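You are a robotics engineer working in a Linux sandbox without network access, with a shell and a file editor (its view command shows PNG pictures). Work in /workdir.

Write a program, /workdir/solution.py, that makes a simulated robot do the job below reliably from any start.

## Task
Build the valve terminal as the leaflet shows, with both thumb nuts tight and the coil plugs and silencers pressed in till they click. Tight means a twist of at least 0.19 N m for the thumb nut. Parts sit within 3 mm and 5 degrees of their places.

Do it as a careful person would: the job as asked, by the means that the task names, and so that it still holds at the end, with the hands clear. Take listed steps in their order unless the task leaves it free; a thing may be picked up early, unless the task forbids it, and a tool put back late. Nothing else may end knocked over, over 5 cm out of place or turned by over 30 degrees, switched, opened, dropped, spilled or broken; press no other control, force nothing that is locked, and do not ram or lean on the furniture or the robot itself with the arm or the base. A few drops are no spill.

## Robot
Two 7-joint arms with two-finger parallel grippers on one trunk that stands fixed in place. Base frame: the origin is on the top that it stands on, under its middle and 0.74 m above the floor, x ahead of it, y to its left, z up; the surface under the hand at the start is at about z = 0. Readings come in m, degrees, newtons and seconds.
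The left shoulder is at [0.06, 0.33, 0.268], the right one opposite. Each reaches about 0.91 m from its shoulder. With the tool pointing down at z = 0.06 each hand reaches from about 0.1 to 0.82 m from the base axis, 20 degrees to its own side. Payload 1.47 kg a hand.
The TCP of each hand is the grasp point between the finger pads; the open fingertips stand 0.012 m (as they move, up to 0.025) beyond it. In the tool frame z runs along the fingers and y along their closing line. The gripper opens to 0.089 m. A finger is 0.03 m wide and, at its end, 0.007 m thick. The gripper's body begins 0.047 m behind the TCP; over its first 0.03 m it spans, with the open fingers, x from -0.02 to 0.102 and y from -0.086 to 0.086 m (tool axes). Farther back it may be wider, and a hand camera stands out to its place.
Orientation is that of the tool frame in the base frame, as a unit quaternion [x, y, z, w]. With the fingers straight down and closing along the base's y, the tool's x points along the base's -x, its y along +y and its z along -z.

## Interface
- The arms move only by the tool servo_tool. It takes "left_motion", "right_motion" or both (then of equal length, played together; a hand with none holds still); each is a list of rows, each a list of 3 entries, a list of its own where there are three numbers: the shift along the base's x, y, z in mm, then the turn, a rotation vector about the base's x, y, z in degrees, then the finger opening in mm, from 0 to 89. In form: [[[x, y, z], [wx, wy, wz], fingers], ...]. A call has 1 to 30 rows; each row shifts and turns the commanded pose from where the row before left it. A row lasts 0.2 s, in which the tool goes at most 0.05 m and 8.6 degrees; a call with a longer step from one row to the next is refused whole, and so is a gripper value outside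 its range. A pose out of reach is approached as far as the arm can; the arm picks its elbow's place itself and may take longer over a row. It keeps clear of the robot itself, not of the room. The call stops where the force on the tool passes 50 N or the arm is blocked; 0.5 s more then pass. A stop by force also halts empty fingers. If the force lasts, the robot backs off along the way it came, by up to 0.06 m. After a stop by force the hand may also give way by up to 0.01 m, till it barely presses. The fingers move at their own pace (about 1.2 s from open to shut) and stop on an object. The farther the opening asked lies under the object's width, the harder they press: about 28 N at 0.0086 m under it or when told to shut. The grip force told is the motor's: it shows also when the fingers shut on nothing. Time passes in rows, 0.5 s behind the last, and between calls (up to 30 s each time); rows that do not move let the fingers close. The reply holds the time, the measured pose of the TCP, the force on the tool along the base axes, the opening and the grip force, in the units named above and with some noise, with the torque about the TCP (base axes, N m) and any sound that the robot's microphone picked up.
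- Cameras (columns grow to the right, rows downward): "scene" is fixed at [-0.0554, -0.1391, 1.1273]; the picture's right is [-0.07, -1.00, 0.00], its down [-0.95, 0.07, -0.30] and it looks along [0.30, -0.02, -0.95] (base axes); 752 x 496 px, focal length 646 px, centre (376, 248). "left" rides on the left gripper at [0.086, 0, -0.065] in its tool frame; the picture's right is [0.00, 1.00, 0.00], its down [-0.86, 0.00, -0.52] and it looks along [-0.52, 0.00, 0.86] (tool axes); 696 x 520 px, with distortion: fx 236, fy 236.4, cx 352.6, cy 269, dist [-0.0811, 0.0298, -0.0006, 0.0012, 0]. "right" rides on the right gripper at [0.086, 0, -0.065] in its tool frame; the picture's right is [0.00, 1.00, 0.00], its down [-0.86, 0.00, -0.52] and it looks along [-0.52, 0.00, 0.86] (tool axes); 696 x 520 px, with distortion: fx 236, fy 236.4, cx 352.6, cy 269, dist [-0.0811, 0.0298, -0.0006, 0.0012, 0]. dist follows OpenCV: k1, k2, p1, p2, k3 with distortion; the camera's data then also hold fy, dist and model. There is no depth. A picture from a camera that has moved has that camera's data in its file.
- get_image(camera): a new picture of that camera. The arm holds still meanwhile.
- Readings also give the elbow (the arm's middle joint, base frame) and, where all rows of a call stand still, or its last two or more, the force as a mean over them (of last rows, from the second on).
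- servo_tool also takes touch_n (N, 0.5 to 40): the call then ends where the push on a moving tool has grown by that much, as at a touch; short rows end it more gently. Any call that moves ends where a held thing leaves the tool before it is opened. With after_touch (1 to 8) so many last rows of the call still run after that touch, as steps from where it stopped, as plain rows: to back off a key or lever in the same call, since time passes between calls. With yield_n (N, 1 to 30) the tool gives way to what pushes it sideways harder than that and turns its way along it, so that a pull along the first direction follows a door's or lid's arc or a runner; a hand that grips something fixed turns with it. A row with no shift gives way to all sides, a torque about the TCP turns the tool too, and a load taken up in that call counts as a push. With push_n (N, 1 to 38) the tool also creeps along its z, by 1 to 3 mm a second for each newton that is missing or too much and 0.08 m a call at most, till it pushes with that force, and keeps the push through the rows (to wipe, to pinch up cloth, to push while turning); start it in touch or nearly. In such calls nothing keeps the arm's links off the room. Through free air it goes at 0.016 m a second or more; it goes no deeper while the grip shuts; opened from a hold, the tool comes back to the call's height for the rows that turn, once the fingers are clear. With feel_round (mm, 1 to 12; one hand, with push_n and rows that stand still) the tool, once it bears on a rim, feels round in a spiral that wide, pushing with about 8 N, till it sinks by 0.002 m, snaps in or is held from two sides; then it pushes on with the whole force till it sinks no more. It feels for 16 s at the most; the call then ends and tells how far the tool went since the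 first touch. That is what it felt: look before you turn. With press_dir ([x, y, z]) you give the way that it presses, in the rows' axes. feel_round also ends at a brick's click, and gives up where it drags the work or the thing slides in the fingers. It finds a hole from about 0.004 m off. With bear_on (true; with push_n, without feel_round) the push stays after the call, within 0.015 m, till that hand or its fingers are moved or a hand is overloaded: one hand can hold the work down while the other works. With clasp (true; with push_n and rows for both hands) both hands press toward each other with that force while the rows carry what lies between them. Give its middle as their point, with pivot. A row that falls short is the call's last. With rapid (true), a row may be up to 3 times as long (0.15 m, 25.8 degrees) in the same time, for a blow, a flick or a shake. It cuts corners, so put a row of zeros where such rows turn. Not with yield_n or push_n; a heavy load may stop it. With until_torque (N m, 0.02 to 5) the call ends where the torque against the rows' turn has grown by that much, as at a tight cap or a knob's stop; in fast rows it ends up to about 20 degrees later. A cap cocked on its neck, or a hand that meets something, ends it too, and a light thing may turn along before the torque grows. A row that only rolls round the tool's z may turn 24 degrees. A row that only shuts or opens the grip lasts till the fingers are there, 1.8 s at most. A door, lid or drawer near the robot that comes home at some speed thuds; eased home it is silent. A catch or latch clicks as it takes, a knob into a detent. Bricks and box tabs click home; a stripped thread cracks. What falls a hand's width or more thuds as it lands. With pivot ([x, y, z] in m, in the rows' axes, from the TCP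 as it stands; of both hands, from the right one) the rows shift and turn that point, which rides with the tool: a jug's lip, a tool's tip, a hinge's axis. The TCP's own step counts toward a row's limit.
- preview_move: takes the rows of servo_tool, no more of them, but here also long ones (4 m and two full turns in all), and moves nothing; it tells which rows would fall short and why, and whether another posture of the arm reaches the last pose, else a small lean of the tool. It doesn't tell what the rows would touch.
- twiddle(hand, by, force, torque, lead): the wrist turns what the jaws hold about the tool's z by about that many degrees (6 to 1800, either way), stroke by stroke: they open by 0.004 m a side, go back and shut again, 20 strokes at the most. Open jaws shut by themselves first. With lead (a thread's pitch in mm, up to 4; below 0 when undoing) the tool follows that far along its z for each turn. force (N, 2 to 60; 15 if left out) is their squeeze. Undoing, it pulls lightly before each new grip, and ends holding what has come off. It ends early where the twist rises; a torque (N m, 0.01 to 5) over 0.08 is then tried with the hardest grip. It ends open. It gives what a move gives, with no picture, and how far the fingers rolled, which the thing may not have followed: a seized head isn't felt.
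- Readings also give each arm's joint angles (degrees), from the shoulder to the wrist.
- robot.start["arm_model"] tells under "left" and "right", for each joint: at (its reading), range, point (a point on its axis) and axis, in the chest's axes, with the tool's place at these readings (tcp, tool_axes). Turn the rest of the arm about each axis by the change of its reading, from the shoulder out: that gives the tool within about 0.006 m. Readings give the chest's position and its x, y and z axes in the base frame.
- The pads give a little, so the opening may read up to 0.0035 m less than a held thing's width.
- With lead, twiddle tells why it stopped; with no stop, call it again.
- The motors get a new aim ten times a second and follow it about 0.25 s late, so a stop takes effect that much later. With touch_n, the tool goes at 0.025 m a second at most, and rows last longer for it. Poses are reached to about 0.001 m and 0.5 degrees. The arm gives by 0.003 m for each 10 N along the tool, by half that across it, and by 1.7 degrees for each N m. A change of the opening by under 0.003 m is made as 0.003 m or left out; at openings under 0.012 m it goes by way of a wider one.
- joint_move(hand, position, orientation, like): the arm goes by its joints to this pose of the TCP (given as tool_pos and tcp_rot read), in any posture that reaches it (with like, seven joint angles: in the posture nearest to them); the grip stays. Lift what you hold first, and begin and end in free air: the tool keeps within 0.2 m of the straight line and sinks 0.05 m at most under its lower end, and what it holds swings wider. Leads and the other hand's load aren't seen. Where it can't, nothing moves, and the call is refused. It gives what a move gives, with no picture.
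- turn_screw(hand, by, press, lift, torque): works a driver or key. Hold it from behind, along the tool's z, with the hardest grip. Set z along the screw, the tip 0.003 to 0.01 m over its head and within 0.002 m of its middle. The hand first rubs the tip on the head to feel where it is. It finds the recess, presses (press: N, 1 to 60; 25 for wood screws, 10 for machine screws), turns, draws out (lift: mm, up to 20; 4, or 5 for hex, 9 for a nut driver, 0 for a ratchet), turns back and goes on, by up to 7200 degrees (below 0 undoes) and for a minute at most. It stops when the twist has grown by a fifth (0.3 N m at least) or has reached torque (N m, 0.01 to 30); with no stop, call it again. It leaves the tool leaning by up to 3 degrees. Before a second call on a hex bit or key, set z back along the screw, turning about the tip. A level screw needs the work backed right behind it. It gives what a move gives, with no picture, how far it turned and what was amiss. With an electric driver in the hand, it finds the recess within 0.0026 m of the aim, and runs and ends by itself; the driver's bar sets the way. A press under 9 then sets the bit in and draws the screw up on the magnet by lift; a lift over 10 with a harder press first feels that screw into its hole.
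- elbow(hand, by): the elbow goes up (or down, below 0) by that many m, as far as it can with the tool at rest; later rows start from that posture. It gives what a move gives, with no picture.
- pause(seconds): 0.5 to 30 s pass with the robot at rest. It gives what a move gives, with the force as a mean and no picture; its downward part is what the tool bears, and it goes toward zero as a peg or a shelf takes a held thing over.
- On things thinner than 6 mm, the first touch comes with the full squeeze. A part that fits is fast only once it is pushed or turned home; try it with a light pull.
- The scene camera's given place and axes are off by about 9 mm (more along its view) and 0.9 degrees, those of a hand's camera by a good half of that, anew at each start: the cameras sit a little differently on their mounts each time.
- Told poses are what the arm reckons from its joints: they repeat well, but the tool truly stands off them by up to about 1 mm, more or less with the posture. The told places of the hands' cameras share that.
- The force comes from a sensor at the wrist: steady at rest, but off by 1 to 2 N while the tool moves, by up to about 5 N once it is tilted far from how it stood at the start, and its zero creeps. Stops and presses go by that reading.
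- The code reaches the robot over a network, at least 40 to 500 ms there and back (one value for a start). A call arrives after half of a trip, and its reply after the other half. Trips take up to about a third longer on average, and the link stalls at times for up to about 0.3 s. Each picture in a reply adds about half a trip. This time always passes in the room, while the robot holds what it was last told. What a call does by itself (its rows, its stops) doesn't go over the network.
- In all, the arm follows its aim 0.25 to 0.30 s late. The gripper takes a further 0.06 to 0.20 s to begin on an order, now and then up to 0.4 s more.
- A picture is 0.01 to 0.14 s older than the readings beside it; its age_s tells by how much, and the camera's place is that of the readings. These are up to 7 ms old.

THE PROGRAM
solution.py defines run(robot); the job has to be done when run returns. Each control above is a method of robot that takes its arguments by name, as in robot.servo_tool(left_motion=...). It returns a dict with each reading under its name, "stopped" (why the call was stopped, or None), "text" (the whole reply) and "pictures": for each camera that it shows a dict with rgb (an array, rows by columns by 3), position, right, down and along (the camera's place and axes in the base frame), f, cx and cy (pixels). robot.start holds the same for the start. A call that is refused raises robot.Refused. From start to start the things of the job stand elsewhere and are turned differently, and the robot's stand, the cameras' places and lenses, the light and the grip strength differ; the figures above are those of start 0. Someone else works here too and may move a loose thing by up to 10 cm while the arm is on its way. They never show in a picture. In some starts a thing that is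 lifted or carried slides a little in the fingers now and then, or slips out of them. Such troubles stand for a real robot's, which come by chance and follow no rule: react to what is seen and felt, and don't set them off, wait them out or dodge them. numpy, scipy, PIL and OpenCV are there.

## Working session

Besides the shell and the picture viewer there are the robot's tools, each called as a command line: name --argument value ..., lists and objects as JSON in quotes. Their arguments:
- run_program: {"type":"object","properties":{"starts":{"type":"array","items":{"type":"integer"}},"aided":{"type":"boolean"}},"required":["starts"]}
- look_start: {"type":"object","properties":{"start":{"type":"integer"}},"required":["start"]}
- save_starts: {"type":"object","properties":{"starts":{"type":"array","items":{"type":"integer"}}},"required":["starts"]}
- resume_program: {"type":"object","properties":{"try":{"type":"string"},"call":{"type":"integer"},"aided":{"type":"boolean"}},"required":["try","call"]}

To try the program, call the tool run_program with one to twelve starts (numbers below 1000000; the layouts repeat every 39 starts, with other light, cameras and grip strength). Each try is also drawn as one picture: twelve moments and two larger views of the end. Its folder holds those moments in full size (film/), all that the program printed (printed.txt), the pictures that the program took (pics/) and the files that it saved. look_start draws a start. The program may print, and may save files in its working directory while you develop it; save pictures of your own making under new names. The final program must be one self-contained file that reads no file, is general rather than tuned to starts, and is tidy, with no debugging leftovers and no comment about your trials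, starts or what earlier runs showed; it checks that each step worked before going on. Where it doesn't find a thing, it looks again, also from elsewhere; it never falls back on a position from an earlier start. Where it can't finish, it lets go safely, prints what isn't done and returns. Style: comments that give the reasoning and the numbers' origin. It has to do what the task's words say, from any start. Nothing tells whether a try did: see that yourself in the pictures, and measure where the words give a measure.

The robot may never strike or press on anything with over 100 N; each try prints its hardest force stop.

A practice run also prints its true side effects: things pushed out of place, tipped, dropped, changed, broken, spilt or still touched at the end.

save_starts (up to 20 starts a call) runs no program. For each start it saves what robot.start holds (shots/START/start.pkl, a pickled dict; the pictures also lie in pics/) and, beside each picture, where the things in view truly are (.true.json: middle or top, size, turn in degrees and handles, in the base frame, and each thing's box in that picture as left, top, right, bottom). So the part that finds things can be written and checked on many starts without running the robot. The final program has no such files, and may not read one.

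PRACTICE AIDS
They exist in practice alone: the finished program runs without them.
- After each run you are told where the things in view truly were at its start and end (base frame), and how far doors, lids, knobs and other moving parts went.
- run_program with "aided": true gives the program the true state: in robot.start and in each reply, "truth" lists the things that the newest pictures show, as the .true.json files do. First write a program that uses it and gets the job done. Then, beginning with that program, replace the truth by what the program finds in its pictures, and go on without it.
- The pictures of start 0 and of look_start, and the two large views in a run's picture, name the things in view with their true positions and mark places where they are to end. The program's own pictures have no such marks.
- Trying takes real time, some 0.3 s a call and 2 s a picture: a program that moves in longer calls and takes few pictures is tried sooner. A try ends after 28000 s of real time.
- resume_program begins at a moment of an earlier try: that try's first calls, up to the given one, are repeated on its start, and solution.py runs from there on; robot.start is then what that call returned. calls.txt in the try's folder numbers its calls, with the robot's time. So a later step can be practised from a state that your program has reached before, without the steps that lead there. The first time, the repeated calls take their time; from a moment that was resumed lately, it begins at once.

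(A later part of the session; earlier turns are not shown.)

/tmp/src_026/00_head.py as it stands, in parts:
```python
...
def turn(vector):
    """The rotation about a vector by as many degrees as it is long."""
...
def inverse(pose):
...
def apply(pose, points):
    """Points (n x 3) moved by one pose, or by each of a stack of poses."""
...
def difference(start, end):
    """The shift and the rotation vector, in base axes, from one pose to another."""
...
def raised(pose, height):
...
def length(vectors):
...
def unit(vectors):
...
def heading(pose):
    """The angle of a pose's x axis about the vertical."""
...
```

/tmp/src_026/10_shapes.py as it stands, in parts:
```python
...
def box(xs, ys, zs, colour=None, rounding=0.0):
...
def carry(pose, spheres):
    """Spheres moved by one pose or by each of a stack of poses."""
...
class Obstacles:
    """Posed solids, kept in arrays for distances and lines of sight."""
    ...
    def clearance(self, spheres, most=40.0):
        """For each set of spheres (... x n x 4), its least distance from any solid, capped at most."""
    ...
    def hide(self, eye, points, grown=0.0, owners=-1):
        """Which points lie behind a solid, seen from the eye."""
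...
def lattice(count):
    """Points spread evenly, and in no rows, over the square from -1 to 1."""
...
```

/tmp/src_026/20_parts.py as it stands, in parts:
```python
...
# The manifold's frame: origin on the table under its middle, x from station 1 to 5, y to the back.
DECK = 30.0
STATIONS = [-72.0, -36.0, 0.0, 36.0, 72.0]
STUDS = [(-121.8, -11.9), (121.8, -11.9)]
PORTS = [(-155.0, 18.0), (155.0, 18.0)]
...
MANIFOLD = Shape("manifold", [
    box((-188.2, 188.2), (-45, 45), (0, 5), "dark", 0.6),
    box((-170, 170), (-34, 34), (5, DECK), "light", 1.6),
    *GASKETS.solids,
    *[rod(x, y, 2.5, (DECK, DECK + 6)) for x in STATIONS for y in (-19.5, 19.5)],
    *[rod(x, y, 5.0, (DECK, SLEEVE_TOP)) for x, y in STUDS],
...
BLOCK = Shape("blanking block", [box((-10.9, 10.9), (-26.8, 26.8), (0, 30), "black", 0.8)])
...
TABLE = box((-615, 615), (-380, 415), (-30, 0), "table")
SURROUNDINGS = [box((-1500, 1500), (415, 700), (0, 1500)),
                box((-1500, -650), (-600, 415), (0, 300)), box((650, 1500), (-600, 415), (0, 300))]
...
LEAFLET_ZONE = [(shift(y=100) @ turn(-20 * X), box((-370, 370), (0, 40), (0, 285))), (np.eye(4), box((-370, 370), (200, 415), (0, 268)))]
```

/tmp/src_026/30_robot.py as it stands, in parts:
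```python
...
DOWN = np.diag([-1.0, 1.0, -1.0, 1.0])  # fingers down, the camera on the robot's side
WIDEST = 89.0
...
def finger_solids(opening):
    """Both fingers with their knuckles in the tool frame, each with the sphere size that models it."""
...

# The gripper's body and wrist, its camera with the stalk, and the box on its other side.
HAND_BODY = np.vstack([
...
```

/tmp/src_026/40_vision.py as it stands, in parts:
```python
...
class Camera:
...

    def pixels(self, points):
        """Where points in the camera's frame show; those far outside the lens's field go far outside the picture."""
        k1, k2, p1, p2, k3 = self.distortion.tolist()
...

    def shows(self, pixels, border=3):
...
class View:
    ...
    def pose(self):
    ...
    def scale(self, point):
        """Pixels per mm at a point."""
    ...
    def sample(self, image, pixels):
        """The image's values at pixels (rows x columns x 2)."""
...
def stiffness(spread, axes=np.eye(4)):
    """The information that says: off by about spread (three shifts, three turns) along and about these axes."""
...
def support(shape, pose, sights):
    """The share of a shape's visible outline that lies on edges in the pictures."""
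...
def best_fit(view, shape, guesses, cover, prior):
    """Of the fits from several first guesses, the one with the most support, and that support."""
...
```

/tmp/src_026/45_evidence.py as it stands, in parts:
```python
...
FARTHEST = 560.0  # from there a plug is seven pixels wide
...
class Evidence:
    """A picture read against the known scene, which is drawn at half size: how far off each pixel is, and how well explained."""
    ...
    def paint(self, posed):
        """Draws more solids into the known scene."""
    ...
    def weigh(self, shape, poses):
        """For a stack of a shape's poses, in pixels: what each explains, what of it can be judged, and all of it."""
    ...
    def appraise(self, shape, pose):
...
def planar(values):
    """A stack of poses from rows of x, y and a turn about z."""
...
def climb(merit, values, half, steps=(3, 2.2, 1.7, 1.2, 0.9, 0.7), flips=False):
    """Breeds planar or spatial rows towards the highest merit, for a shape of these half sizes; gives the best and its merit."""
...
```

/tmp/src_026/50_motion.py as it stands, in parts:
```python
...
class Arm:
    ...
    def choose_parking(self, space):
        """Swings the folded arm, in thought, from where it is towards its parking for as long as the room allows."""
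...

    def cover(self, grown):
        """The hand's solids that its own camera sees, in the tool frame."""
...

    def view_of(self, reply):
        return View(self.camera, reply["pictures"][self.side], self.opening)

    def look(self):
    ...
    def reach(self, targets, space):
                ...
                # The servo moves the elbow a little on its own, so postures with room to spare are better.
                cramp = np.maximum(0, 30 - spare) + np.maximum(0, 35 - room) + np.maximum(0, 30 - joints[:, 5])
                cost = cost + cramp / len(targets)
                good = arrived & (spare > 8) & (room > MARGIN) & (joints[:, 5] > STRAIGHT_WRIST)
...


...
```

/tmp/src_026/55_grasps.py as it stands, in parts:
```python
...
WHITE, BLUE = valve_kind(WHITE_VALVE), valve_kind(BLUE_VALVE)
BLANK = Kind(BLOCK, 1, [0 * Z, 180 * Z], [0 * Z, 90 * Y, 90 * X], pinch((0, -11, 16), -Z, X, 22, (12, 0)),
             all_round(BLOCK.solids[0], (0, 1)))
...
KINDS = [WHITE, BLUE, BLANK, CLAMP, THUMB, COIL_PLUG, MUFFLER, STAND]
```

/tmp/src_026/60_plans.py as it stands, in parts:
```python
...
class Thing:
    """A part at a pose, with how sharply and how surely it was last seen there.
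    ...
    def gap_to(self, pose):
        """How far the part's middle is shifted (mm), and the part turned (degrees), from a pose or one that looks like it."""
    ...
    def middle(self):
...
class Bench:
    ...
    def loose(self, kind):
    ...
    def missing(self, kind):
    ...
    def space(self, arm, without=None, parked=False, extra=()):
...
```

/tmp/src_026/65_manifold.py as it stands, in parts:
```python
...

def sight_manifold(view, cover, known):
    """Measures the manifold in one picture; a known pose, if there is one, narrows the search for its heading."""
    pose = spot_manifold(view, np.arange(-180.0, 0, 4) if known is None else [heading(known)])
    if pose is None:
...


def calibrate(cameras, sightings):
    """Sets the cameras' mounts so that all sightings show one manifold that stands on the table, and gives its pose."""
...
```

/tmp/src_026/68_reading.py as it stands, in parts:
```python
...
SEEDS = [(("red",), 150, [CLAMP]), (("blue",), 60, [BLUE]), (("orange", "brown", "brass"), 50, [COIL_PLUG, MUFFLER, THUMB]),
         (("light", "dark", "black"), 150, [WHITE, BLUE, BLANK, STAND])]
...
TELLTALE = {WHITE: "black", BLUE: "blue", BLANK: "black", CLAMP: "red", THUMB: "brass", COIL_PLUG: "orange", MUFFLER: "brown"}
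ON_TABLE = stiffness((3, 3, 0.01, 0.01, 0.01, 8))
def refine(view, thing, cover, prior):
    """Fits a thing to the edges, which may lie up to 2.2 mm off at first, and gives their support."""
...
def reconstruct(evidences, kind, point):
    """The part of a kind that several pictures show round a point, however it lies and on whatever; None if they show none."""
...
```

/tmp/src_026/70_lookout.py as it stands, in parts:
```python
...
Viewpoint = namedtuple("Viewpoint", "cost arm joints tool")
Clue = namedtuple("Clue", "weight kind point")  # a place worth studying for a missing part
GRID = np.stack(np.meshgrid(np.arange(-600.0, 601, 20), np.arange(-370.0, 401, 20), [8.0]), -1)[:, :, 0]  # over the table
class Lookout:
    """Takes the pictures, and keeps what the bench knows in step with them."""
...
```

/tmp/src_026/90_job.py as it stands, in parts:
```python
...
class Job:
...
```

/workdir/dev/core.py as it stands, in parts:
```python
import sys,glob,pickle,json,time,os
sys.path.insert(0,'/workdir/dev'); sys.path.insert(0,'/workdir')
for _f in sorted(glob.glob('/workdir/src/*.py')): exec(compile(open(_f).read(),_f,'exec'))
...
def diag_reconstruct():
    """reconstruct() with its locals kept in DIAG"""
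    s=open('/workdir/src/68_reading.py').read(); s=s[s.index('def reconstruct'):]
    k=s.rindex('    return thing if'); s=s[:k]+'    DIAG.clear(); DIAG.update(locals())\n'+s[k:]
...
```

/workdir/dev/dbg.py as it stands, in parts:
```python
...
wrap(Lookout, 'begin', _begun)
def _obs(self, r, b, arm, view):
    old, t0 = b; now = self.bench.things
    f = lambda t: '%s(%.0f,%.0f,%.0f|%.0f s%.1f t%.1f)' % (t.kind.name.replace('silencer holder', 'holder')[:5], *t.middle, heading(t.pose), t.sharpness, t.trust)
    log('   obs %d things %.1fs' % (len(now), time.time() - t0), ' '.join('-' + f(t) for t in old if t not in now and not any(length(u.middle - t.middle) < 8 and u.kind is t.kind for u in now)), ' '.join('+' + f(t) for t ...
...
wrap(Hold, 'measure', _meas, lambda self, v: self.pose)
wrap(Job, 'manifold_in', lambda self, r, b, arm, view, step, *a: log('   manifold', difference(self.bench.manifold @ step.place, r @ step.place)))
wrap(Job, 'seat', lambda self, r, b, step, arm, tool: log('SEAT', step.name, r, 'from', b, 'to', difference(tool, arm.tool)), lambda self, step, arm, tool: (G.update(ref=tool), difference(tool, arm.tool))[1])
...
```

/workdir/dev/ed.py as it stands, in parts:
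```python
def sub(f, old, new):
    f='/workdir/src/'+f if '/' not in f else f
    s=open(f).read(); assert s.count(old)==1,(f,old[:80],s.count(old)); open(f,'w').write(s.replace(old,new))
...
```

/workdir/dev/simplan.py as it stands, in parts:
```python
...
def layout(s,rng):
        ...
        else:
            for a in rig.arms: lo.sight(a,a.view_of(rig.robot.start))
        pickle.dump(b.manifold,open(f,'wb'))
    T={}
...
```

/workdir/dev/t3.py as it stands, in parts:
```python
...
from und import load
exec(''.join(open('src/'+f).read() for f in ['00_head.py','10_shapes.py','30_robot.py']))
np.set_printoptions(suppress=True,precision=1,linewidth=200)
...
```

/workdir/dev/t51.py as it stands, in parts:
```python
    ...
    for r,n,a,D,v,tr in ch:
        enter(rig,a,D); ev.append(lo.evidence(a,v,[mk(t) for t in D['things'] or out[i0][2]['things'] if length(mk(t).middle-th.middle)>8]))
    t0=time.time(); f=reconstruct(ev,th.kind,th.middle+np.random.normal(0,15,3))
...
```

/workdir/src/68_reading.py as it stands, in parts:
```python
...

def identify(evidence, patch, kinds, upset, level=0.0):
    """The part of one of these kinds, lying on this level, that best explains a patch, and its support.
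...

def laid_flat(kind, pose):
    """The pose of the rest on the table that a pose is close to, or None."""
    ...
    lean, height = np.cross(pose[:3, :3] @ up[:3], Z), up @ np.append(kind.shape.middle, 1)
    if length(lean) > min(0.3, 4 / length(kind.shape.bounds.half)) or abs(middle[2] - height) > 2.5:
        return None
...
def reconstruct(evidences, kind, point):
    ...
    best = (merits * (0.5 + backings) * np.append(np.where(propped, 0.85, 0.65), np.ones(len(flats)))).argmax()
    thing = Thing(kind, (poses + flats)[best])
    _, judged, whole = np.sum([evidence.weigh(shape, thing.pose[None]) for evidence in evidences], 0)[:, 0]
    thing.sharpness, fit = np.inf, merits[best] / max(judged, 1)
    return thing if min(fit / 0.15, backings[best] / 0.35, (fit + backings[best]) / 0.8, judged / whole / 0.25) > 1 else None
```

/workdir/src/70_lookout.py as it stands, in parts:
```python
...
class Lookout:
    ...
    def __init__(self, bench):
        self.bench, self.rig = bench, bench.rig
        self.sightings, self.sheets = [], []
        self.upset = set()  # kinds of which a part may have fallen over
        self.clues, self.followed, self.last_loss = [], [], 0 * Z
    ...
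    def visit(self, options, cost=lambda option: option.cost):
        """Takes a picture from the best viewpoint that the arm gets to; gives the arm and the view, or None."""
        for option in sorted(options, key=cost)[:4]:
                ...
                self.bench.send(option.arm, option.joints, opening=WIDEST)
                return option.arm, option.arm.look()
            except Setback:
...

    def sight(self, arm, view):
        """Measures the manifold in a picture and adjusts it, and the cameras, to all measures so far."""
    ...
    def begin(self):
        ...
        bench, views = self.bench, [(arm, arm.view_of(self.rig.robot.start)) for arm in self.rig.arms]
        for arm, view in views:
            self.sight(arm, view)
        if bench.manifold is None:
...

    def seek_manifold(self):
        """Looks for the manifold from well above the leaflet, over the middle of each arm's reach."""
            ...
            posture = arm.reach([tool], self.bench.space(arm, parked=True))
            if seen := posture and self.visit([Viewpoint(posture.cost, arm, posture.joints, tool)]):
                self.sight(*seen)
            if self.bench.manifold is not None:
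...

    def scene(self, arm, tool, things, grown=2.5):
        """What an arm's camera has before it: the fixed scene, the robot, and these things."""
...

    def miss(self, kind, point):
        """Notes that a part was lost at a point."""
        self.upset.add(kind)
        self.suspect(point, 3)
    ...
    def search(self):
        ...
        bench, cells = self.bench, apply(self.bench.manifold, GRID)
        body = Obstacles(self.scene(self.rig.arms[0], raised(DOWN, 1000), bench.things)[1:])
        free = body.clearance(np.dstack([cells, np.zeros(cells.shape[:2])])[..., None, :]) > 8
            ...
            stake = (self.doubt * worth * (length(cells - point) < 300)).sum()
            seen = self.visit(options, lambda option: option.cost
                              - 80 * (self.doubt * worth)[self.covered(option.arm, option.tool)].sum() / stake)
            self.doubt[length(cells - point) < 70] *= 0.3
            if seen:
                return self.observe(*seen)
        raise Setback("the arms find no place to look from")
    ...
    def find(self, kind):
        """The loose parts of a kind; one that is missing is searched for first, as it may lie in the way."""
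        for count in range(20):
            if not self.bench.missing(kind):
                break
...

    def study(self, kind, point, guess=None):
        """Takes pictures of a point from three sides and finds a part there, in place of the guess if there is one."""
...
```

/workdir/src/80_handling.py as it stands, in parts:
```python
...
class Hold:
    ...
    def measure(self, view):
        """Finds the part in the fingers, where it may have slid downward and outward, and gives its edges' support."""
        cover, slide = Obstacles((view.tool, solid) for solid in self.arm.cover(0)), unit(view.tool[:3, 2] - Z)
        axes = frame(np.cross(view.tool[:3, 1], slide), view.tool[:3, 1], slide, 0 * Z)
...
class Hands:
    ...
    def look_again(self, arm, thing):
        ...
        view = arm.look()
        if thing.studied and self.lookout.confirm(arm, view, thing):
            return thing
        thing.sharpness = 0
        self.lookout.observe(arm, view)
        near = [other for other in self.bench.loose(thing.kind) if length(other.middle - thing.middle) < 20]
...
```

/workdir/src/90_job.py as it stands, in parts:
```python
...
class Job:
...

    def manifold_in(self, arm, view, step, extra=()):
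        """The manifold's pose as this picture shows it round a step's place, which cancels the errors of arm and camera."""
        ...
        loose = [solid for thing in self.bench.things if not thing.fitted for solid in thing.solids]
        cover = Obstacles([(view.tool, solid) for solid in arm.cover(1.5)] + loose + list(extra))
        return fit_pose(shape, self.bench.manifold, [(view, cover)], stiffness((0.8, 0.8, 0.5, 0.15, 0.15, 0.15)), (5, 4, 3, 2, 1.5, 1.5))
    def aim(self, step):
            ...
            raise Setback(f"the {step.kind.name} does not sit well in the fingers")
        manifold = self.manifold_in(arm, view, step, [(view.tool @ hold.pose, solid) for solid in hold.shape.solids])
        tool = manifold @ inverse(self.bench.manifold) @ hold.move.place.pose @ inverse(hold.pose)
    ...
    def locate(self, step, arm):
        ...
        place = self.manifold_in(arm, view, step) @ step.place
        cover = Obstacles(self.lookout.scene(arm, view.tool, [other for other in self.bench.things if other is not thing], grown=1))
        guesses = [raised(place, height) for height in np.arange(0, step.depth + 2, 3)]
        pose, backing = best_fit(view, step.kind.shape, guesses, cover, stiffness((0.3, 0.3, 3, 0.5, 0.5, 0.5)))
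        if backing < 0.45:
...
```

```bash
cd /workdir && export OMP_NUM_THREADS=1 && cat > /tmp/e1.py <<'E'
import sys; sys.path.insert(0,'/workdir/dev')
from ed import *
# --- the hand's cover belongs to the view
sub('30_robot.py','''# The gripper's body and wrist, its camera''','''def hand_in_view(tool, opening, grown):
    """The posed solids of a hand that its own camera sees."""
    solids = [solid for solid, _ in finger_solids(opening)] + [box((-26, 26), (-90, 90), (-100, -40))]
    return [(tool, solid._replace(half=solid.half + grown)) for solid in solids]


# The gripper's body and wrist, its camera''')
between('50_motion.py','    def cover(self, grown):','    def view_of','')
sub('40_vision.py','''    def pixels(self, points):
        return self.camera''','''    def hand(self, grown):
        return hand_in_view(self.tool, self.opening, grown)

    def pixels(self, points):
        return self.camera''')
sub('50_motion.py','''                cramp = np.maximum(0, 30 - spare) + np.maximum(0, 35 - room) + np.maximum(0, 30 - joints[:, 5])
''','''                cramp = np.maximum(0, [30 - spare, 35 - room, 30 - joints[:, 5], joints[:, 3] - 165, np.abs(joints[:, 1]) - 70]).sum(0)
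''')
sub('65_manifold.py','''def sight_manifold(view, cover, known):
    """Measures the manifold in one picture; a known pose, if there is one, narrows the search for its heading."""
''','''def sight_manifold(view, known):
    """Measures the manifold in one picture; a known pose, if there is one, narrows the search for its heading."""
    cover = Obstacles(view.hand(12))
''')
sub('55_grasps.py','[0 * Z, 90 * Y, 90 * X], pinch','[0 * Z, 90 * Y, 90 * X, 180 * X], pinch')
sub('20_parts.py','''DECK = 30.0
''','''DECK = 30.0
PINS = (-19.5, 19.5)  # two at each station, for the holes in the underside of a valve or the block
''')
sub('20_parts.py','for x in STATIONS for y in (-19.5, 19.5)]','for x in STATIONS for y in PINS]')

# --- reading
between('68_reading.py','def identify(','def laid_flat','''def by_its_holes(thing, sights):
    """Turns the blanking block over, in thought, if its pin holes say so: nothing else tells its underside from its top."""
    spots = lattice(80) * 6

    def darkness(pose):
        total = 0.0
        for (view, cover), y in itertools.product(sights, PINS):
            points = apply(pose, np.column_stack([spots + (0, y), np.zeros(len(spots))]))
            hole, pixels = points.mean(0), view.pixels(points)
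            wide_open = view.scale(hole) * (unit(hole - view.eye) @ pose[:3, 2]) > 0.35  # then it spans two pixels
            if wide_open and view.shows(pixels).all() and not cover.hide(view.eye, points).any():
                light = np.log(view.sample(view.rgb, pixels[None])[0].mean(1) + 5)
                # A hole is darker than the face round it by 0.3 to 1.5 in log brightness, grain by under 0.15.
                total += np.clip(np.median(light) - light[length(spots) < 2.5].min() - 0.22, -0.1, 0.3)
        return total

    over = thing.pose @ shift(*2 * BLOCK.middle) @ turn(180 * Y)
    if thing.kind is BLANK and darkness(over) > darkness(thing.pose):
        thing.pose = over


def identify(evidence, patch, kinds, upset):
    """The part of one of these kinds, lying on the table, that best explains a patch, and its support.

    A part is taken to lie as it was laid out unless the picture clearly says otherwise or its kind is among the upset.
    """
    view, chance, found = evidence.view, np.random.default_rng(0), []
    for kind in kinds:
        shape = kind.shape
        for order, rest in enumerate(kind.rests):
            odds, count = (1, 400) if order == 0 else (0.95, 400) if kind in upset else (0.75, 120)
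            # Each guess lays some point of the part, turned some way, on some pixel of the patch.
            guesses = np.column_stack([np.zeros((count, 2)), np.linspace(0, 360, count)])
            points = apply(planar(guesses) @ rest, chance.choice(shape.face_points, (count, 1)))[:, 0]
            rays = evidence.rays[chance.choice(patch, count)]
            guesses[:, :2] = (view.eye + rays * (points - view.eye)[:, 2:] / rays[:, 2:] - points)[:, :2]
            best, area = climb(lambda values: evidence.weigh(shape, planar(values) @ rest)[0], guesses,
                               np.abs(rest[:3, :3]) @ shape.bounds.half, flips=True)
            found.append((odds * area, Thing(kind, planar(best[None])[0] @ rest)))
    found.sort(key=lambda each: -each[0])
    cover = Obstacles(evidence.posed)
    rivals = [(area, thing, refine(view, thing, cover, ON_TABLE)) for area, thing in found[:3] if area >= 0.7 * max(found[0][0], 0)]
    return max(rivals, key=lambda rival: rival[0] * (0.5 + rival[2]), default=(0, None, 0))[1:]


def reconcile(evidence, thing, backing, known):
    """Keeps what was known of a part that is found anew unless the picture says otherwise: it may not show the bar's ends."""
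    view, shape, cover = evidence.view, thing.kind.shape, Obstacles(evidence.posed)
    for old in known:
        if old.kind is thing.kind and length(old.middle - thing.middle) < length(shape.bounds.half):
            kept = Thing(old.kind, old.pose)
            backings = np.array([refine(view, kept, cover, ON_TABLE), backing])
            merits = evidence.weigh(shape, np.array([kept.pose, thing.pose]))[0] * (0.5 + backings)
            if merits[0] > 0.96 * merits[1]:
                thing, backing = kept, backings[0]
    by_its_holes(thing, [(view, cover)])
    return thing, backing


def detect(evidence, wanted, upset, known):
    """The parts of the wanted kinds that a picture shows besides its known scene, the largest patches taken first."""
    found, tried = [], {colours: np.zeros(len(evidence.rays), bool) for colours, _, _ in SEEDS}
    for _ in range(24):
        patches = [(area, patch, colours, kinds) for colours, least, kinds in SEEDS if wanted.intersection(kinds)
                   for area, patch in evidence.patches(colours) if area > least and tried[colours][patch].mean() < 0.5]
        if not patches:
            break
        _, patch, colours, kinds = max(patches, key=lambda each: each[0])
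        tried[colours][patch] = True
        thing, backing = identify(evidence, patch, [kind for kind in kinds if kind in wanted], upset)
        if thing:
            thing, backing = reconcile(evidence, thing, backing, known)
            seen = evidence.appraise(thing.kind.shape, thing.pose)
            room = Obstacles(evidence.posed).clearance(carry(thing.pose, thing.kind.spheres))
            # True parts fit by 0.4 to 0.85 with a support of 0.5 to 1; shadows and slivers of other things fail in one of these.
            if min(seen.fit / 0.25, backing / 0.4, (seen.fit + backing) / 0.9, seen.share / 0.4) > 1 and room > -4:
                thing.sharpness, thing.trust = seen.sharpness, seen.fit + backing + min(seen.sharpness, 1)
                evidence.paint(thing.solids)
                found.append(thing)
    return found


''')
sub('68_reading.py','''    if length(lean) > min(0.3, 4 / length(kind.shape.bounds.half)) or abs(middle[2] - height) > 2.5:''','''    if length(lean) > 0.45 or abs(middle[2] - height) > 6:''')
sub('68_reading.py','''    thing = Thing(kind, (poses + flats)[best])
''','''    thing = Thing(kind, (poses + flats)[best])
    by_its_holes(thing, sights)
''')

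# --- lookout
L='70_lookout.py'
sub(L,'''        self.sightings, self.sheets = [], []
''','''        self.sightings, self.sheets, self.latest = [], [], None
''')
sub(L,'''gives the arm and the view, or None."""''','''gives the view, or None."""''')
sub(L,'return option.arm, option.arm.look()','return option.arm.look()')
between(L,'    def sight(self','    def seek_manifold','''    def sight(self, view):
        """Measures the manifold in a picture and adjusts it, and the cameras, to all measures so far."""
        if sighting := sight_manifold(view, self.bench.manifold):
            self.sightings.append(sighting)
            self.bench.manifold = calibrate([arm.camera for arm in self.rig.arms], self.sightings)

    def begin(self):
        """Finds the manifold, has each camera see it from all sides to learn where that camera sits, and reads these views."""
        bench, views = self.bench, [arm.view_of(self.rig.robot.start) for arm in self.rig.arms]
        for view in views:
            self.sight(view)
        if bench.manifold is None:
            self.seek_manifold()
        bench.fixtures = [(bench.manifold, solid) for solid in SURROUNDINGS]
        bench.fixtures += [(bench.manifold @ pose, solid) for pose, solid in LEAFLET_ZONE]
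        for arm in self.rig.arms:
            arm.choose_parking(bench.space(arm, parked=True))
        for arm in self.rig.arms[::-1]:
            options = [option for x in (-45, 45) for option in self.viewpoints(arm, apply(bench.manifold, (x, 0, 45)), 210, 100)]
            for _ in range(7):
                if sum(sighting.view.camera is arm.camera for sighting in self.sightings) > 3:
                    break
                taken = np.array([view.tool for view in views if view.camera is arm.camera])

                def sameness(option):
                    steps = difference(taken, np.broadcast_to(option.tool, taken.shape))
                    return option.cost - (0.1 * length(steps[:, :2]).clip(0, 150) + 0.6 * length(steps[:, 3:]).clip(0, 70)).min()

                if view := self.visit(options, sameness):
                    views.append(view)
                    self.sight(view)
        self.find_leaflet(views)
        for view in views[2:]:
            self.observe(view)

''')
sub(L,'''            if seen := posture and self.visit([Viewpoint(posture.cost, arm, posture.joints, tool)]):
                self.sight(*seen)''','''            if view := posture and self.visit([Viewpoint(posture.cost, arm, posture.joints, tool)]):
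                self.sight(view)''')
sub(L,'''        for arm, view in views:
            evidence = self.evidence(arm, view, [])''','''        for view in views:
            evidence = self.evidence(view, [])''')
between(L,'    def scene(self','    def miss(self','''    def scene(self, things):
        """What a camera has before it besides its own hand, the table first: the fixed scene, the robot, and these things."""
        posed = [(self.bench.manifold, solid) for solid in [TABLE] + MANIFOLD.solids] + self.sheets
        return posed + self.bench.body + [solid for thing in things for solid in thing.solids]

    def evidence(self, view, things):
        return Evidence(view, self.scene(things) + view.hand(2.5))

    def cover(self, view, thing, grown):
        """All that may hide a part in a picture."""
        return Obstacles(self.scene(other for other in self.bench.things if other is not thing) + view.hand(grown))

    def covered(self, camera, tool, opening=WIDEST):
        """Which cells of the grid a camera sees from this pose of its hand, near enough to be sure of a plug."""
        eye, cells = tool @ camera.mount, apply(self.bench.manifold, GRID.reshape(-1, 3))
        seen = camera.shows(camera.pixels(apply(inverse(eye), cells)), 15) & (length(cells - eye[:3, 3]) < 450)
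        cover = Obstacles(self.scene(self.bench.things) + hand_in_view(tool, opening, 2.5))
        seen[seen] = ~cover.hide(eye[:3, 3], cells[seen], grown=3)
        return seen.reshape(GRID.shape[:2])

    def observe(self, view):
        """Reads a picture: a part that it gainsays, or shows much better than before, is found anew."""
        things, self.latest = self.bench.things, view
        evidence, doubted = self.evidence(view, [thing for thing in things if thing.fitted]), {}
        for thing in sorted((thing for thing in things if not thing.fitted), key=lambda thing: length(thing.middle - view.eye)):
            seen = evidence.appraise(thing.kind.shape, thing.pose)
            judged = seen.share > 0.4 and length(thing.middle - view.eye) < FARTHEST - 60
            if judged and (seen.fit < 0.1 or seen.sharpness > 1.25 * thing.sharpness):
                doubted[thing] = seen.fit
            else:
                evidence.paint(thing.solids)
        wanted = {kind for kind in KINDS if sum(thing.kind is kind and thing.fitted for thing in things) < kind.count}
        fresh = detect(evidence, wanted, self.upset, doubted)
        taken = Obstacles(solid for thing in fresh for solid in thing.solids)
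        for thing, fit in doubted.items():
            if fit < 0 or taken.clearance(carry(thing.pose, thing.kind.spheres)) < -3:
                things.remove(thing)
                self.suspect(thing.middle, 0.3 * (fit < 0))
        for thing in fresh:
            same = [old for old in doubted if old.kind is thing.kind and np.less(thing.gap_to(old.pose), (6, 20)).all()]
            thing.unsure = same[0].unsure if same else thing.kind in self.upset
        things += fresh
        for kind in KINDS:  # where there seem to be too many, the least sure are old places or illusions
            ranked = sorted((thing for thing in things if thing.kind is kind),
                            key=lambda thing: -thing.trust - 9 * thing.fitted - 4 * thing.studied - 0.5 * (thing in fresh))
            for thing in ranked[kind.count:]:
                things.remove(thing)
        self.doubt[self.covered(view.camera, view.tool, view.opening)] *= 0.15
        for kind in filter(self.bench.missing, self.upset):
            for area, patch in evidence.patches([TELLTALE[kind]], anywhere=True):
                point = view.eye + unit(evidence.rays[patch].mean(0)) * (np.median(evidence.depth.ravel()[patch]) - 15)
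                self.clues.append(Clue(min(area, 400) / (100 + length(point - self.last_loss)), kind, point))

    def confirm(self, view, thing):
        """Whether a picture shows a part within a few mm of where it is thought to be; its pose is refined on the way."""
        return refine(view, thing, self.cover(view, thing, 0), stiffness((1.5, 1.5, 0.3, 0.2, 0.2, 3))) > 0.33

''')
sub(L,'''        """Notes that a part was lost at a point."""
''','''        """Notes that a part was lost at a point; falling, it may have pushed others."""
        for thing in self.bench.things:
            if length(thing.middle - point) < 200 and not thing.studied:
                thing.sharpness = 0
''')
sub(L,'''Obstacles(self.scene(self.rig.arms[0], raised(DOWN, 1000), bench.things)[1:])''','''Obstacles(self.scene(bench.things)[1:])''')
sub(L,'''            seen = self.visit(options, lambda option: option.cost
                              - 80 * (self.doubt * worth)[self.covered(option.arm, option.tool)].sum() / stake)''','''            view = self.visit(options, lambda option: option.cost
                              - 80 * (self.doubt * worth)[self.covered(option.arm.camera, option.tool)].sum() / stake)''')
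sub(L,'''            if seen:
                return self.observe(*seen)''','''            if view:
                return self.observe(view)''')
sub(L,'''        for count in range(20):
            if not self.bench.missing(kind):''','''        for count in range(32):
            if not self.bench.missing(kind):''')
between(L,'    def study(self',None,'''    def study(self, kind, point):
        """Takes pictures of a point from three sides, and finds the part of a kind that is missing or unsure there."""
        options = [option for arm in self.rig.arms for height, ahead in ((165, 70), (160, 135), (240, 120))
                   for option in self.viewpoints(arm, point, height, ahead)]
        views, close = [], [self.latest] if length(self.latest.eye - point) < 200 else []

        def sameness(option):
            line = (option.tool @ option.arm.camera.mount)[:3, 3] - point
            apart = min([length(unit(line) - unit(view.eye - point)) for view in views] + [0.9])
            return option.cost + 0.15 * length(line) - 80 * apart + 15 * bool(views and option.arm.camera is not views[-1].camera)

        for _ in range(3):
            if view := self.visit(options, sameness):
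                views.append(view)
                self.observe(view)
        # What single pictures have made of it gives way to what they show together.
        guesses = [thing for thing in self.bench.loose(kind) if thing.unsure and length((thing.middle - point)[:2]) < 60]
        guess = min(guesses, key=lambda thing: length(thing.middle - point), default=None)
        others = [thing for thing in self.bench.things if thing is not guess]
        if views and (guess or self.bench.missing(kind)):
            if found := reconstruct([self.evidence(view, others) for view in views + close], kind, guess.middle if guess else point):
                self.bench.things[:] = others + [found]
        if guess:
            guess.sharpness, guess.unsure = 0, False

    def inspect(self, thing):
        """Looks closely at a part that is unsure, or was only seen from afar; tells whether it did."""
        point = np.append(thing.middle[:2], apply(thing.pose, thing.kind.shape.edge_points)[:, 2].max() + 3)
        if thing.unsure:
            self.study(thing.kind, point)
            return True
        if thing.sharpness > 0.7 or thing.inspected:
            return False
        thing.inspected = True
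        for height, ahead in ((165, 70), (190, 150), (260, 60)):
            if view := self.visit([option for arm in self.rig.arms for option in self.viewpoints(arm, point, height, ahead)]):
                self.observe(view)
                return True
        return False
''')
H='80_handling.py'
sub(H,'Obstacles((view.tool, solid) for solid in self.arm.cover(0))','Obstacles(view.hand(0))')
s=open('/workdir/src/'+H).read()
s=s.replace('self.lookout.observe(arm, ','self.lookout.observe(').replace('self.lookout.confirm(arm, ','self.lookout.confirm(')
open('/workdir/src/'+H,'w').write(s)
J='90_job.py'
s=open('/workdir/src/'+J).read()
s=s.replace('manifold_in(self, arm, view','manifold_in(self, view').replace('self.manifold_in(arm, ','self.manifold_in(').replace('[(view.tool, solid) for solid in arm.cover(1.5)]','view.hand(1.5)')
s=s.replace('''        cover = Obstacles(self.lookout.scene(arm, view.tool, [other for other in self.bench.things if other is not thing], grown=1))
''','').replace('best_fit(view, step.kind.shape, guesses, cover, stiffness','best_fit(view, step.kind.shape, guesses, self.lookout.cover(view, thing, 1), stiffness')
open('/workdir/src/'+J,'w').write(s)
D='/workdir/dev/dbg.py'
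sub(D,'def _obs(self, r, b, arm, view)','def _obs(self, r, b, view)')
sub(D,'lambda self, r, b, arm, view, step, *a: log(\'   manifold\'','lambda self, r, b, view, step, *a: log(\'   manifold\'')
sub(D,"'%s(%.0f,%.0f,%.0f|%.0f s%.1f t%.1f)' % (t.kind.name.replace('silencer holder', 'holder')[:5], *t.middle, heading(t.pose), t.sharpness, t.trust)","'%s(%.0f,%.0f,%.0f|%.0f,%.0f s%.1f t%.1f%s)' % (t.kind.name.replace('silencer holder', 'holder')[:5], *t.middle, heading(t.pose), np.degrees(np.arccos(np.clip(t.pose[2, 2], -1, 1))), t.sharpness, t.trust, '?' * t.unsure)")
sub('/workdir/dev/simplan.py','lo.sight(a,a.view_of','lo.sight(a.view_of')
sub('/workdir/dev/t51.py','lo.evidence(a,v,','lo.evidence(v,')
E
python /tmp/e1.py && grep -n "cover(\|arm, view" src/*.py | cut -c1-170
```

```text
src/70_lookout.py:118:    def cover(self, view, thing, grown):
src/70_lookout.py:165:        return refine(view, thing, self.cover(view, thing, 0), stiffness((1.5, 1.5, 0.3, 0.2, 0.2, 3))) > 0.33
src/80_handling.py:153:    def recover(self):
src/90_job.py:78:            self.hands.recover()
src/90_job.py:84:            self.hands.recover()
src/90_job.py:214:        pose, backing = best_fit(view, step.kind.shape, guesses, self.lookout.cover(view, thing, 1), stiffness((0.3, 0.3, 3, 0.5, 0.5, 0.5)))
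```

```bash
cd /workdir && export OMP_NUM_THREADS=1 && cat > dev/t54.py <<'E'
from core import *
# hole contrasts of the block in logged pictures
KK={k.name:k for k in KINDS}
spots=lattice(80)*6
for run in sys.argv[1:]:
    rig,b,out=load_run('runs/'+run); lo=Lookout(b); row=[]
    for i,(n,a,D) in enumerate(out[:-1]):
        tr=[u for u in D['truth'] or [] if 'block' in u['name']]
        bl=[t for t in out[i+1][2]['things'] if t[0]=='blanking block' and not t[2]]
        if not tr or not bl or D['hold']: continue
        v=enter(rig,a,D); th=Thing(BLANK,bl[0][1])
        if length(th.middle-1000*np.array(tr[0]['centre']))>3: continue
        cover=Obstacles(lo.scene([Thing(KK[t[0]],t[1]) for t in D['things'] if t[0]!='blanking block'])+v.hand(2.5))
        r=[]
        for pose in th.pose, th.pose@shift(0,0,30)@turn(180*Y):
            for y in PINS:
                P=apply(pose,np.column_stack([spots+(0,y),np.zeros(len(spots))])); h=P.mean(0); px=v.pixels(P)
                w=v.scale(h)*(unit(h-v.eye)@pose[:3,2])
                if w>0.2 and v.shows(px).all() and not cover.hide(v.eye,P).any():
                    l=np.log(v.sample(v.rgb,px[None])[0].mean(1)+5); r.append('%.2f/%.2f'%(np.median(l)-l[length(spots)<2.5].min(),w))
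        if r: row.append('%s t%d %s'%(n,tr[0]['tilt'],' '.join(r)))
    print(run,' | '.join(row))
E
python dev/t54.py 026_start3 026_start13 025_start0 025_start1 025_start11 025_start12 025_start13 025_start15 025_start17 025_start18 025_start2 025_start4 025_start5
```

```text
026_start3 007_l t0 0.01/0.66 0.01/0.58 | 016_r t0 0.03/0.63 | 017_r t0 0.03/0.72 0.04/0.56 | 018_r t0 0.02/0.58 0.01/0.49 | 020_r t0 0.02/0.78 0.02/0.72 | 021_l t0 0.02/0.38 | 022_l t0 0.01/1.13 | 023_l t0 0.02/0.60 | 024_r t0 0.05/1.33 | 026_r t0 0.01/0.44 | 042_l t0 0.02/1.32 0.01/1.12 | 043_l t0 0.02/1.92 0.02/1.27 | 047_l t0 0.02/0.20 | 050_l t0 0.01/0.56 | 054_l t0 0.01/0.40 0.01/0.37 | 055_l t0 0.01/0.66 0.01/0.68 | 056_l t0 0.00/0.63 0.01/0.53 | 061_l t0 0.01/0.26 | 062_l t0 0.00/0.67 | 067_l t0 0.01/0.87 0.02/0.86 | 069_l t180 1.87/0.72 2.23/0.86 | 070_l t180 1.73/0.74 1.48/0.79 | 071_l t180 1.90/0.78 1.76/0.74 | 072_l t180 1.70/0.81 1.23/0.72 | 073_l t180 1.17/1.19 0.72/1.27 | 078_r t180 1.31/0.59 1.39/0.50 | 079_l t180 2.02/1.07 2.08/1.24 | 080_l t180 1.90/0.91 1.65/0.77 | 081_l t180 1.43/0.80 1.50/0.85 | 082_l t180 2.05/1.19 2.23/0.95 | 089_l t180 1.50/1.28 1.45/0.98 | 090_l t180 1.62/1.28 1.56/0.98 | 091_l t180 1.72/1.18 1.61/0.94 | 107_r t180 1.27/1.23 1.50/0.95 | 108_r t180 1.52/1.23 1.47/0.95 | 109_r t180 1.35/1.15 1.35/0.93 | 116_r t180 1.79/1.26 1.78/0.97 | 117_r t180 1.81/1.25 1.78/0.97 | 118_r t180 2.08/1.14 1.64/0.93
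026_start13 012_r t0 0.05/0.80 0.02/0.63 | 013_r t0 0.04/0.37 0.02/0.31 | 020_r t0 0.02/0.57 0.02/0.56 | 025_r t0 0.01/0.64 0.02/0.51 | 026_l t0 0.02/0.30 0.01/0.35 | 027_l t0 0.00/0.30 0.03/0.34 | 029_l t0 0.02/0.42 0.03/0.41 | 030_l t0 0.02/0.26 | 044_l t0 0.01/1.00 0.03/0.92 | 045_l t0 0.09/2.27 0.07/1.52 | 046_l t0 0.10/1.50 0.07/0.42 | 049_r t0 0.03/0.29 0.01/0.36 | 054_r t0 0.01/1.33 0.02/1.35 | 057_l t90 0.08/0.53 0.03/0.51 | 058_l t90 0.60/0.24 | 060_l t90 0.06/1.26 0.10/1.40 | 061_l t90 0.07/1.04 0.09/1.03 | 062_l t90 0.07/1.04 0.05/1.03 | 063_l t90 0.06/0.30 0.14/0.31 | 064_l t90 0.22/0.23 0.14/0.21 | 065_l t90 0.02/0.21 | 066_l t90 0.05/1.05 0.07/1.04 | 069_l t90 0.06/1.16 0.05/1.16 | 071_l t90 0.05/0.46 0.13/0.39 | 072_l t90 0.45/0.44 0.56/0.37 | 073_l t90 0.05/1.10 0.04/1.10 | 076_l t0 0.05/1.38 0.12/1.37 | 077_l t0 0.05/1.31 0.02/1.03
025_start0 006_l t0 0.05/0.40 0.01/0.45 | 007_l t0 0.01/0.27 0.01/0.23 | 008_l t0 0.01/0.88 | 011_l t0 0.02/0.81 0.00/0.67 | 016_l t0 0.01/0.54 | 020_l t0 0.02/0.54 | 021_l t0 0.01/0.34 0.02/0.30 | 026_l t0 0.01/0.36 0.01/0.29 | 035_l t0 0.02/0.41 0.03/0.46 | 036_l t0 0.10/1.25 0.03/0.99
025_start1 014_r t0 0.02/0.46 0.01/0.42 | 019_l t0 0.03/0.72 | 020_l t0 0.04/0.46 | 024_l t0 0.01/0.36 0.03/0.34 | 025_l t0 0.02/0.36 0.08/0.34 | 035_l t0 0.03/1.36 0.02/1.05
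025_start11 018_l t0 0.00/0.61 0.01/0.54 | 019_l t0 0.01/0.84 0.02/0.89 | 024_l t0 0.02/1.31 0.01/1.53 | 025_l t0 0.01/1.72 0.02/2.73 | 029_l t0 0.05/1.29 0.02/1.01
025_start12 008_l t0 0.02/0.47 | 016_l t0 0.02/0.27 | 021_l t0 0.01/0.23 | 022_l t0 0.01/0.53 0.01/0.45 | 027_l t0 0.02/0.22 | 028_l t0 0.01/1.24 0.02/1.27 | 029_l t0 0.03/1.77 | 033_l t0 0.02/1.15 0.01/0.93
025_start13 012_r t0 0.03/0.63 0.04/0.80 | 013_r t0 0.04/0.37 | 017_r t0 0.02/0.24 0.00/0.28 | 021_r t0 0.04/0.51 0.03/0.64 | 022_l t0 0.02/0.35 0.02/0.30 | 028_l t0 0.03/1.00 0.04/0.92 | 029_l t0 0.05/2.27 0.07/1.53 | 030_l t0 0.11/1.59 0.14/0.44 | 033_r t0 0.02/0.41 0.04/0.50 | 038_r t0 0.02/1.14 0.04/0.90
025_start15 007_l t0 0.06/0.84 | 031_l t0 0.03/0.84 0.05/0.95 | 032_l t0 0.03/0.70 0.03/0.86 | 036_l t0 0.02/1.20 0.04/0.96
025_start17 006_l t0 0.03/0.22 0.02/0.25 | 008_l t0 0.03/0.61 0.05/0.52 | 009_r t0 0.00/1.08 0.01/0.84 | 013_r t0 0.01/0.29 0.01/0.25 | 014_r t0 0.00/0.23 0.01/0.20 | 018_r t0 0.00/0.25 | 019_l t0 0.04/0.53 0.03/0.67 | 033_l t0 0.02/1.23 0.03/0.97
025_start18 018_r t0 0.03/0.72 0.03/0.57 | 019_l t0 0.00/0.51 | 020_l t0 0.02/0.84 0.01/0.67 | 024_l t0 0.01/0.46 0.01/0.58 | 025_r t0 0.02/1.04 0.03/1.00 | 026_r t0 0.02/1.11 0.01/1.05 | 027_r t0 0.03/0.59 | 028_r t0 0.02/0.60 | 029_l t0 0.00/0.57 | 033_l t0 0.00/0.47 | 034_l t0 0.01/1.54 0.03/1.46 | 035_l t0 0.01/3.01 | 039_l t0 0.00/1.20 0.03/0.95 | 041_l t0 0.02/1.71 0.01/1.44 | 042_l t0 0.01/1.20 0.03/0.95
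025_start2 014_l t0 0.01/0.80 | 015_l t0 0.01/0.42 0.00/0.49 | 017_l t0 0.04/1.54 0.01/1.47 | 018_l t0 0.04/0.99 0.01/1.07 | 019_l t0 0.01/1.05 | 020_l t0 0.02/0.99 0.02/1.07 | 021_l t0 0.01/0.85 0.01/0.72 | 029_l t0 0.00/0.78 0.02/0.99 | 030_l t0 0.01/0.66 0.02/0.87 | 031_l t0 0.03/0.44 0.03/0.61 | 039_r t0 0.03/0.28 0.05/0.23 | 045_r t0 0.03/0.24 0.02/0.20 | 061_l t0 0.03/1.30 0.02/1.02
025_start4 006_l t0 0.01/0.39 0.03/0.35 | 014_r t0 0.01/0.56 0.01/0.45 | 015_r t0 0.01/0.97 0.01/0.77 | 019_r t0 0.01/0.38 0.01/0.46 | 020_l t0 0.06/0.79 0.08/0.74 | 021_l t0 0.04/0.72 0.04/0.78 | 024_l t0 0.02/0.74 0.04/0.68 | 025_r t0 0.01/0.99 0.02/1.09 | 029_r t0 0.01/0.32 0.01/0.38 | 033_l t0 0.03/0.74 0.02/0.68 | 039_r t0 0.03/1.26 0.01/1.00
025_start5 037_r t0 0.02/1.36 0.04/1.21 | 040_r t0 0.02/1.42 0.01/1.11 | 041_l t0 0.04/1.27 0.02/1.00
```

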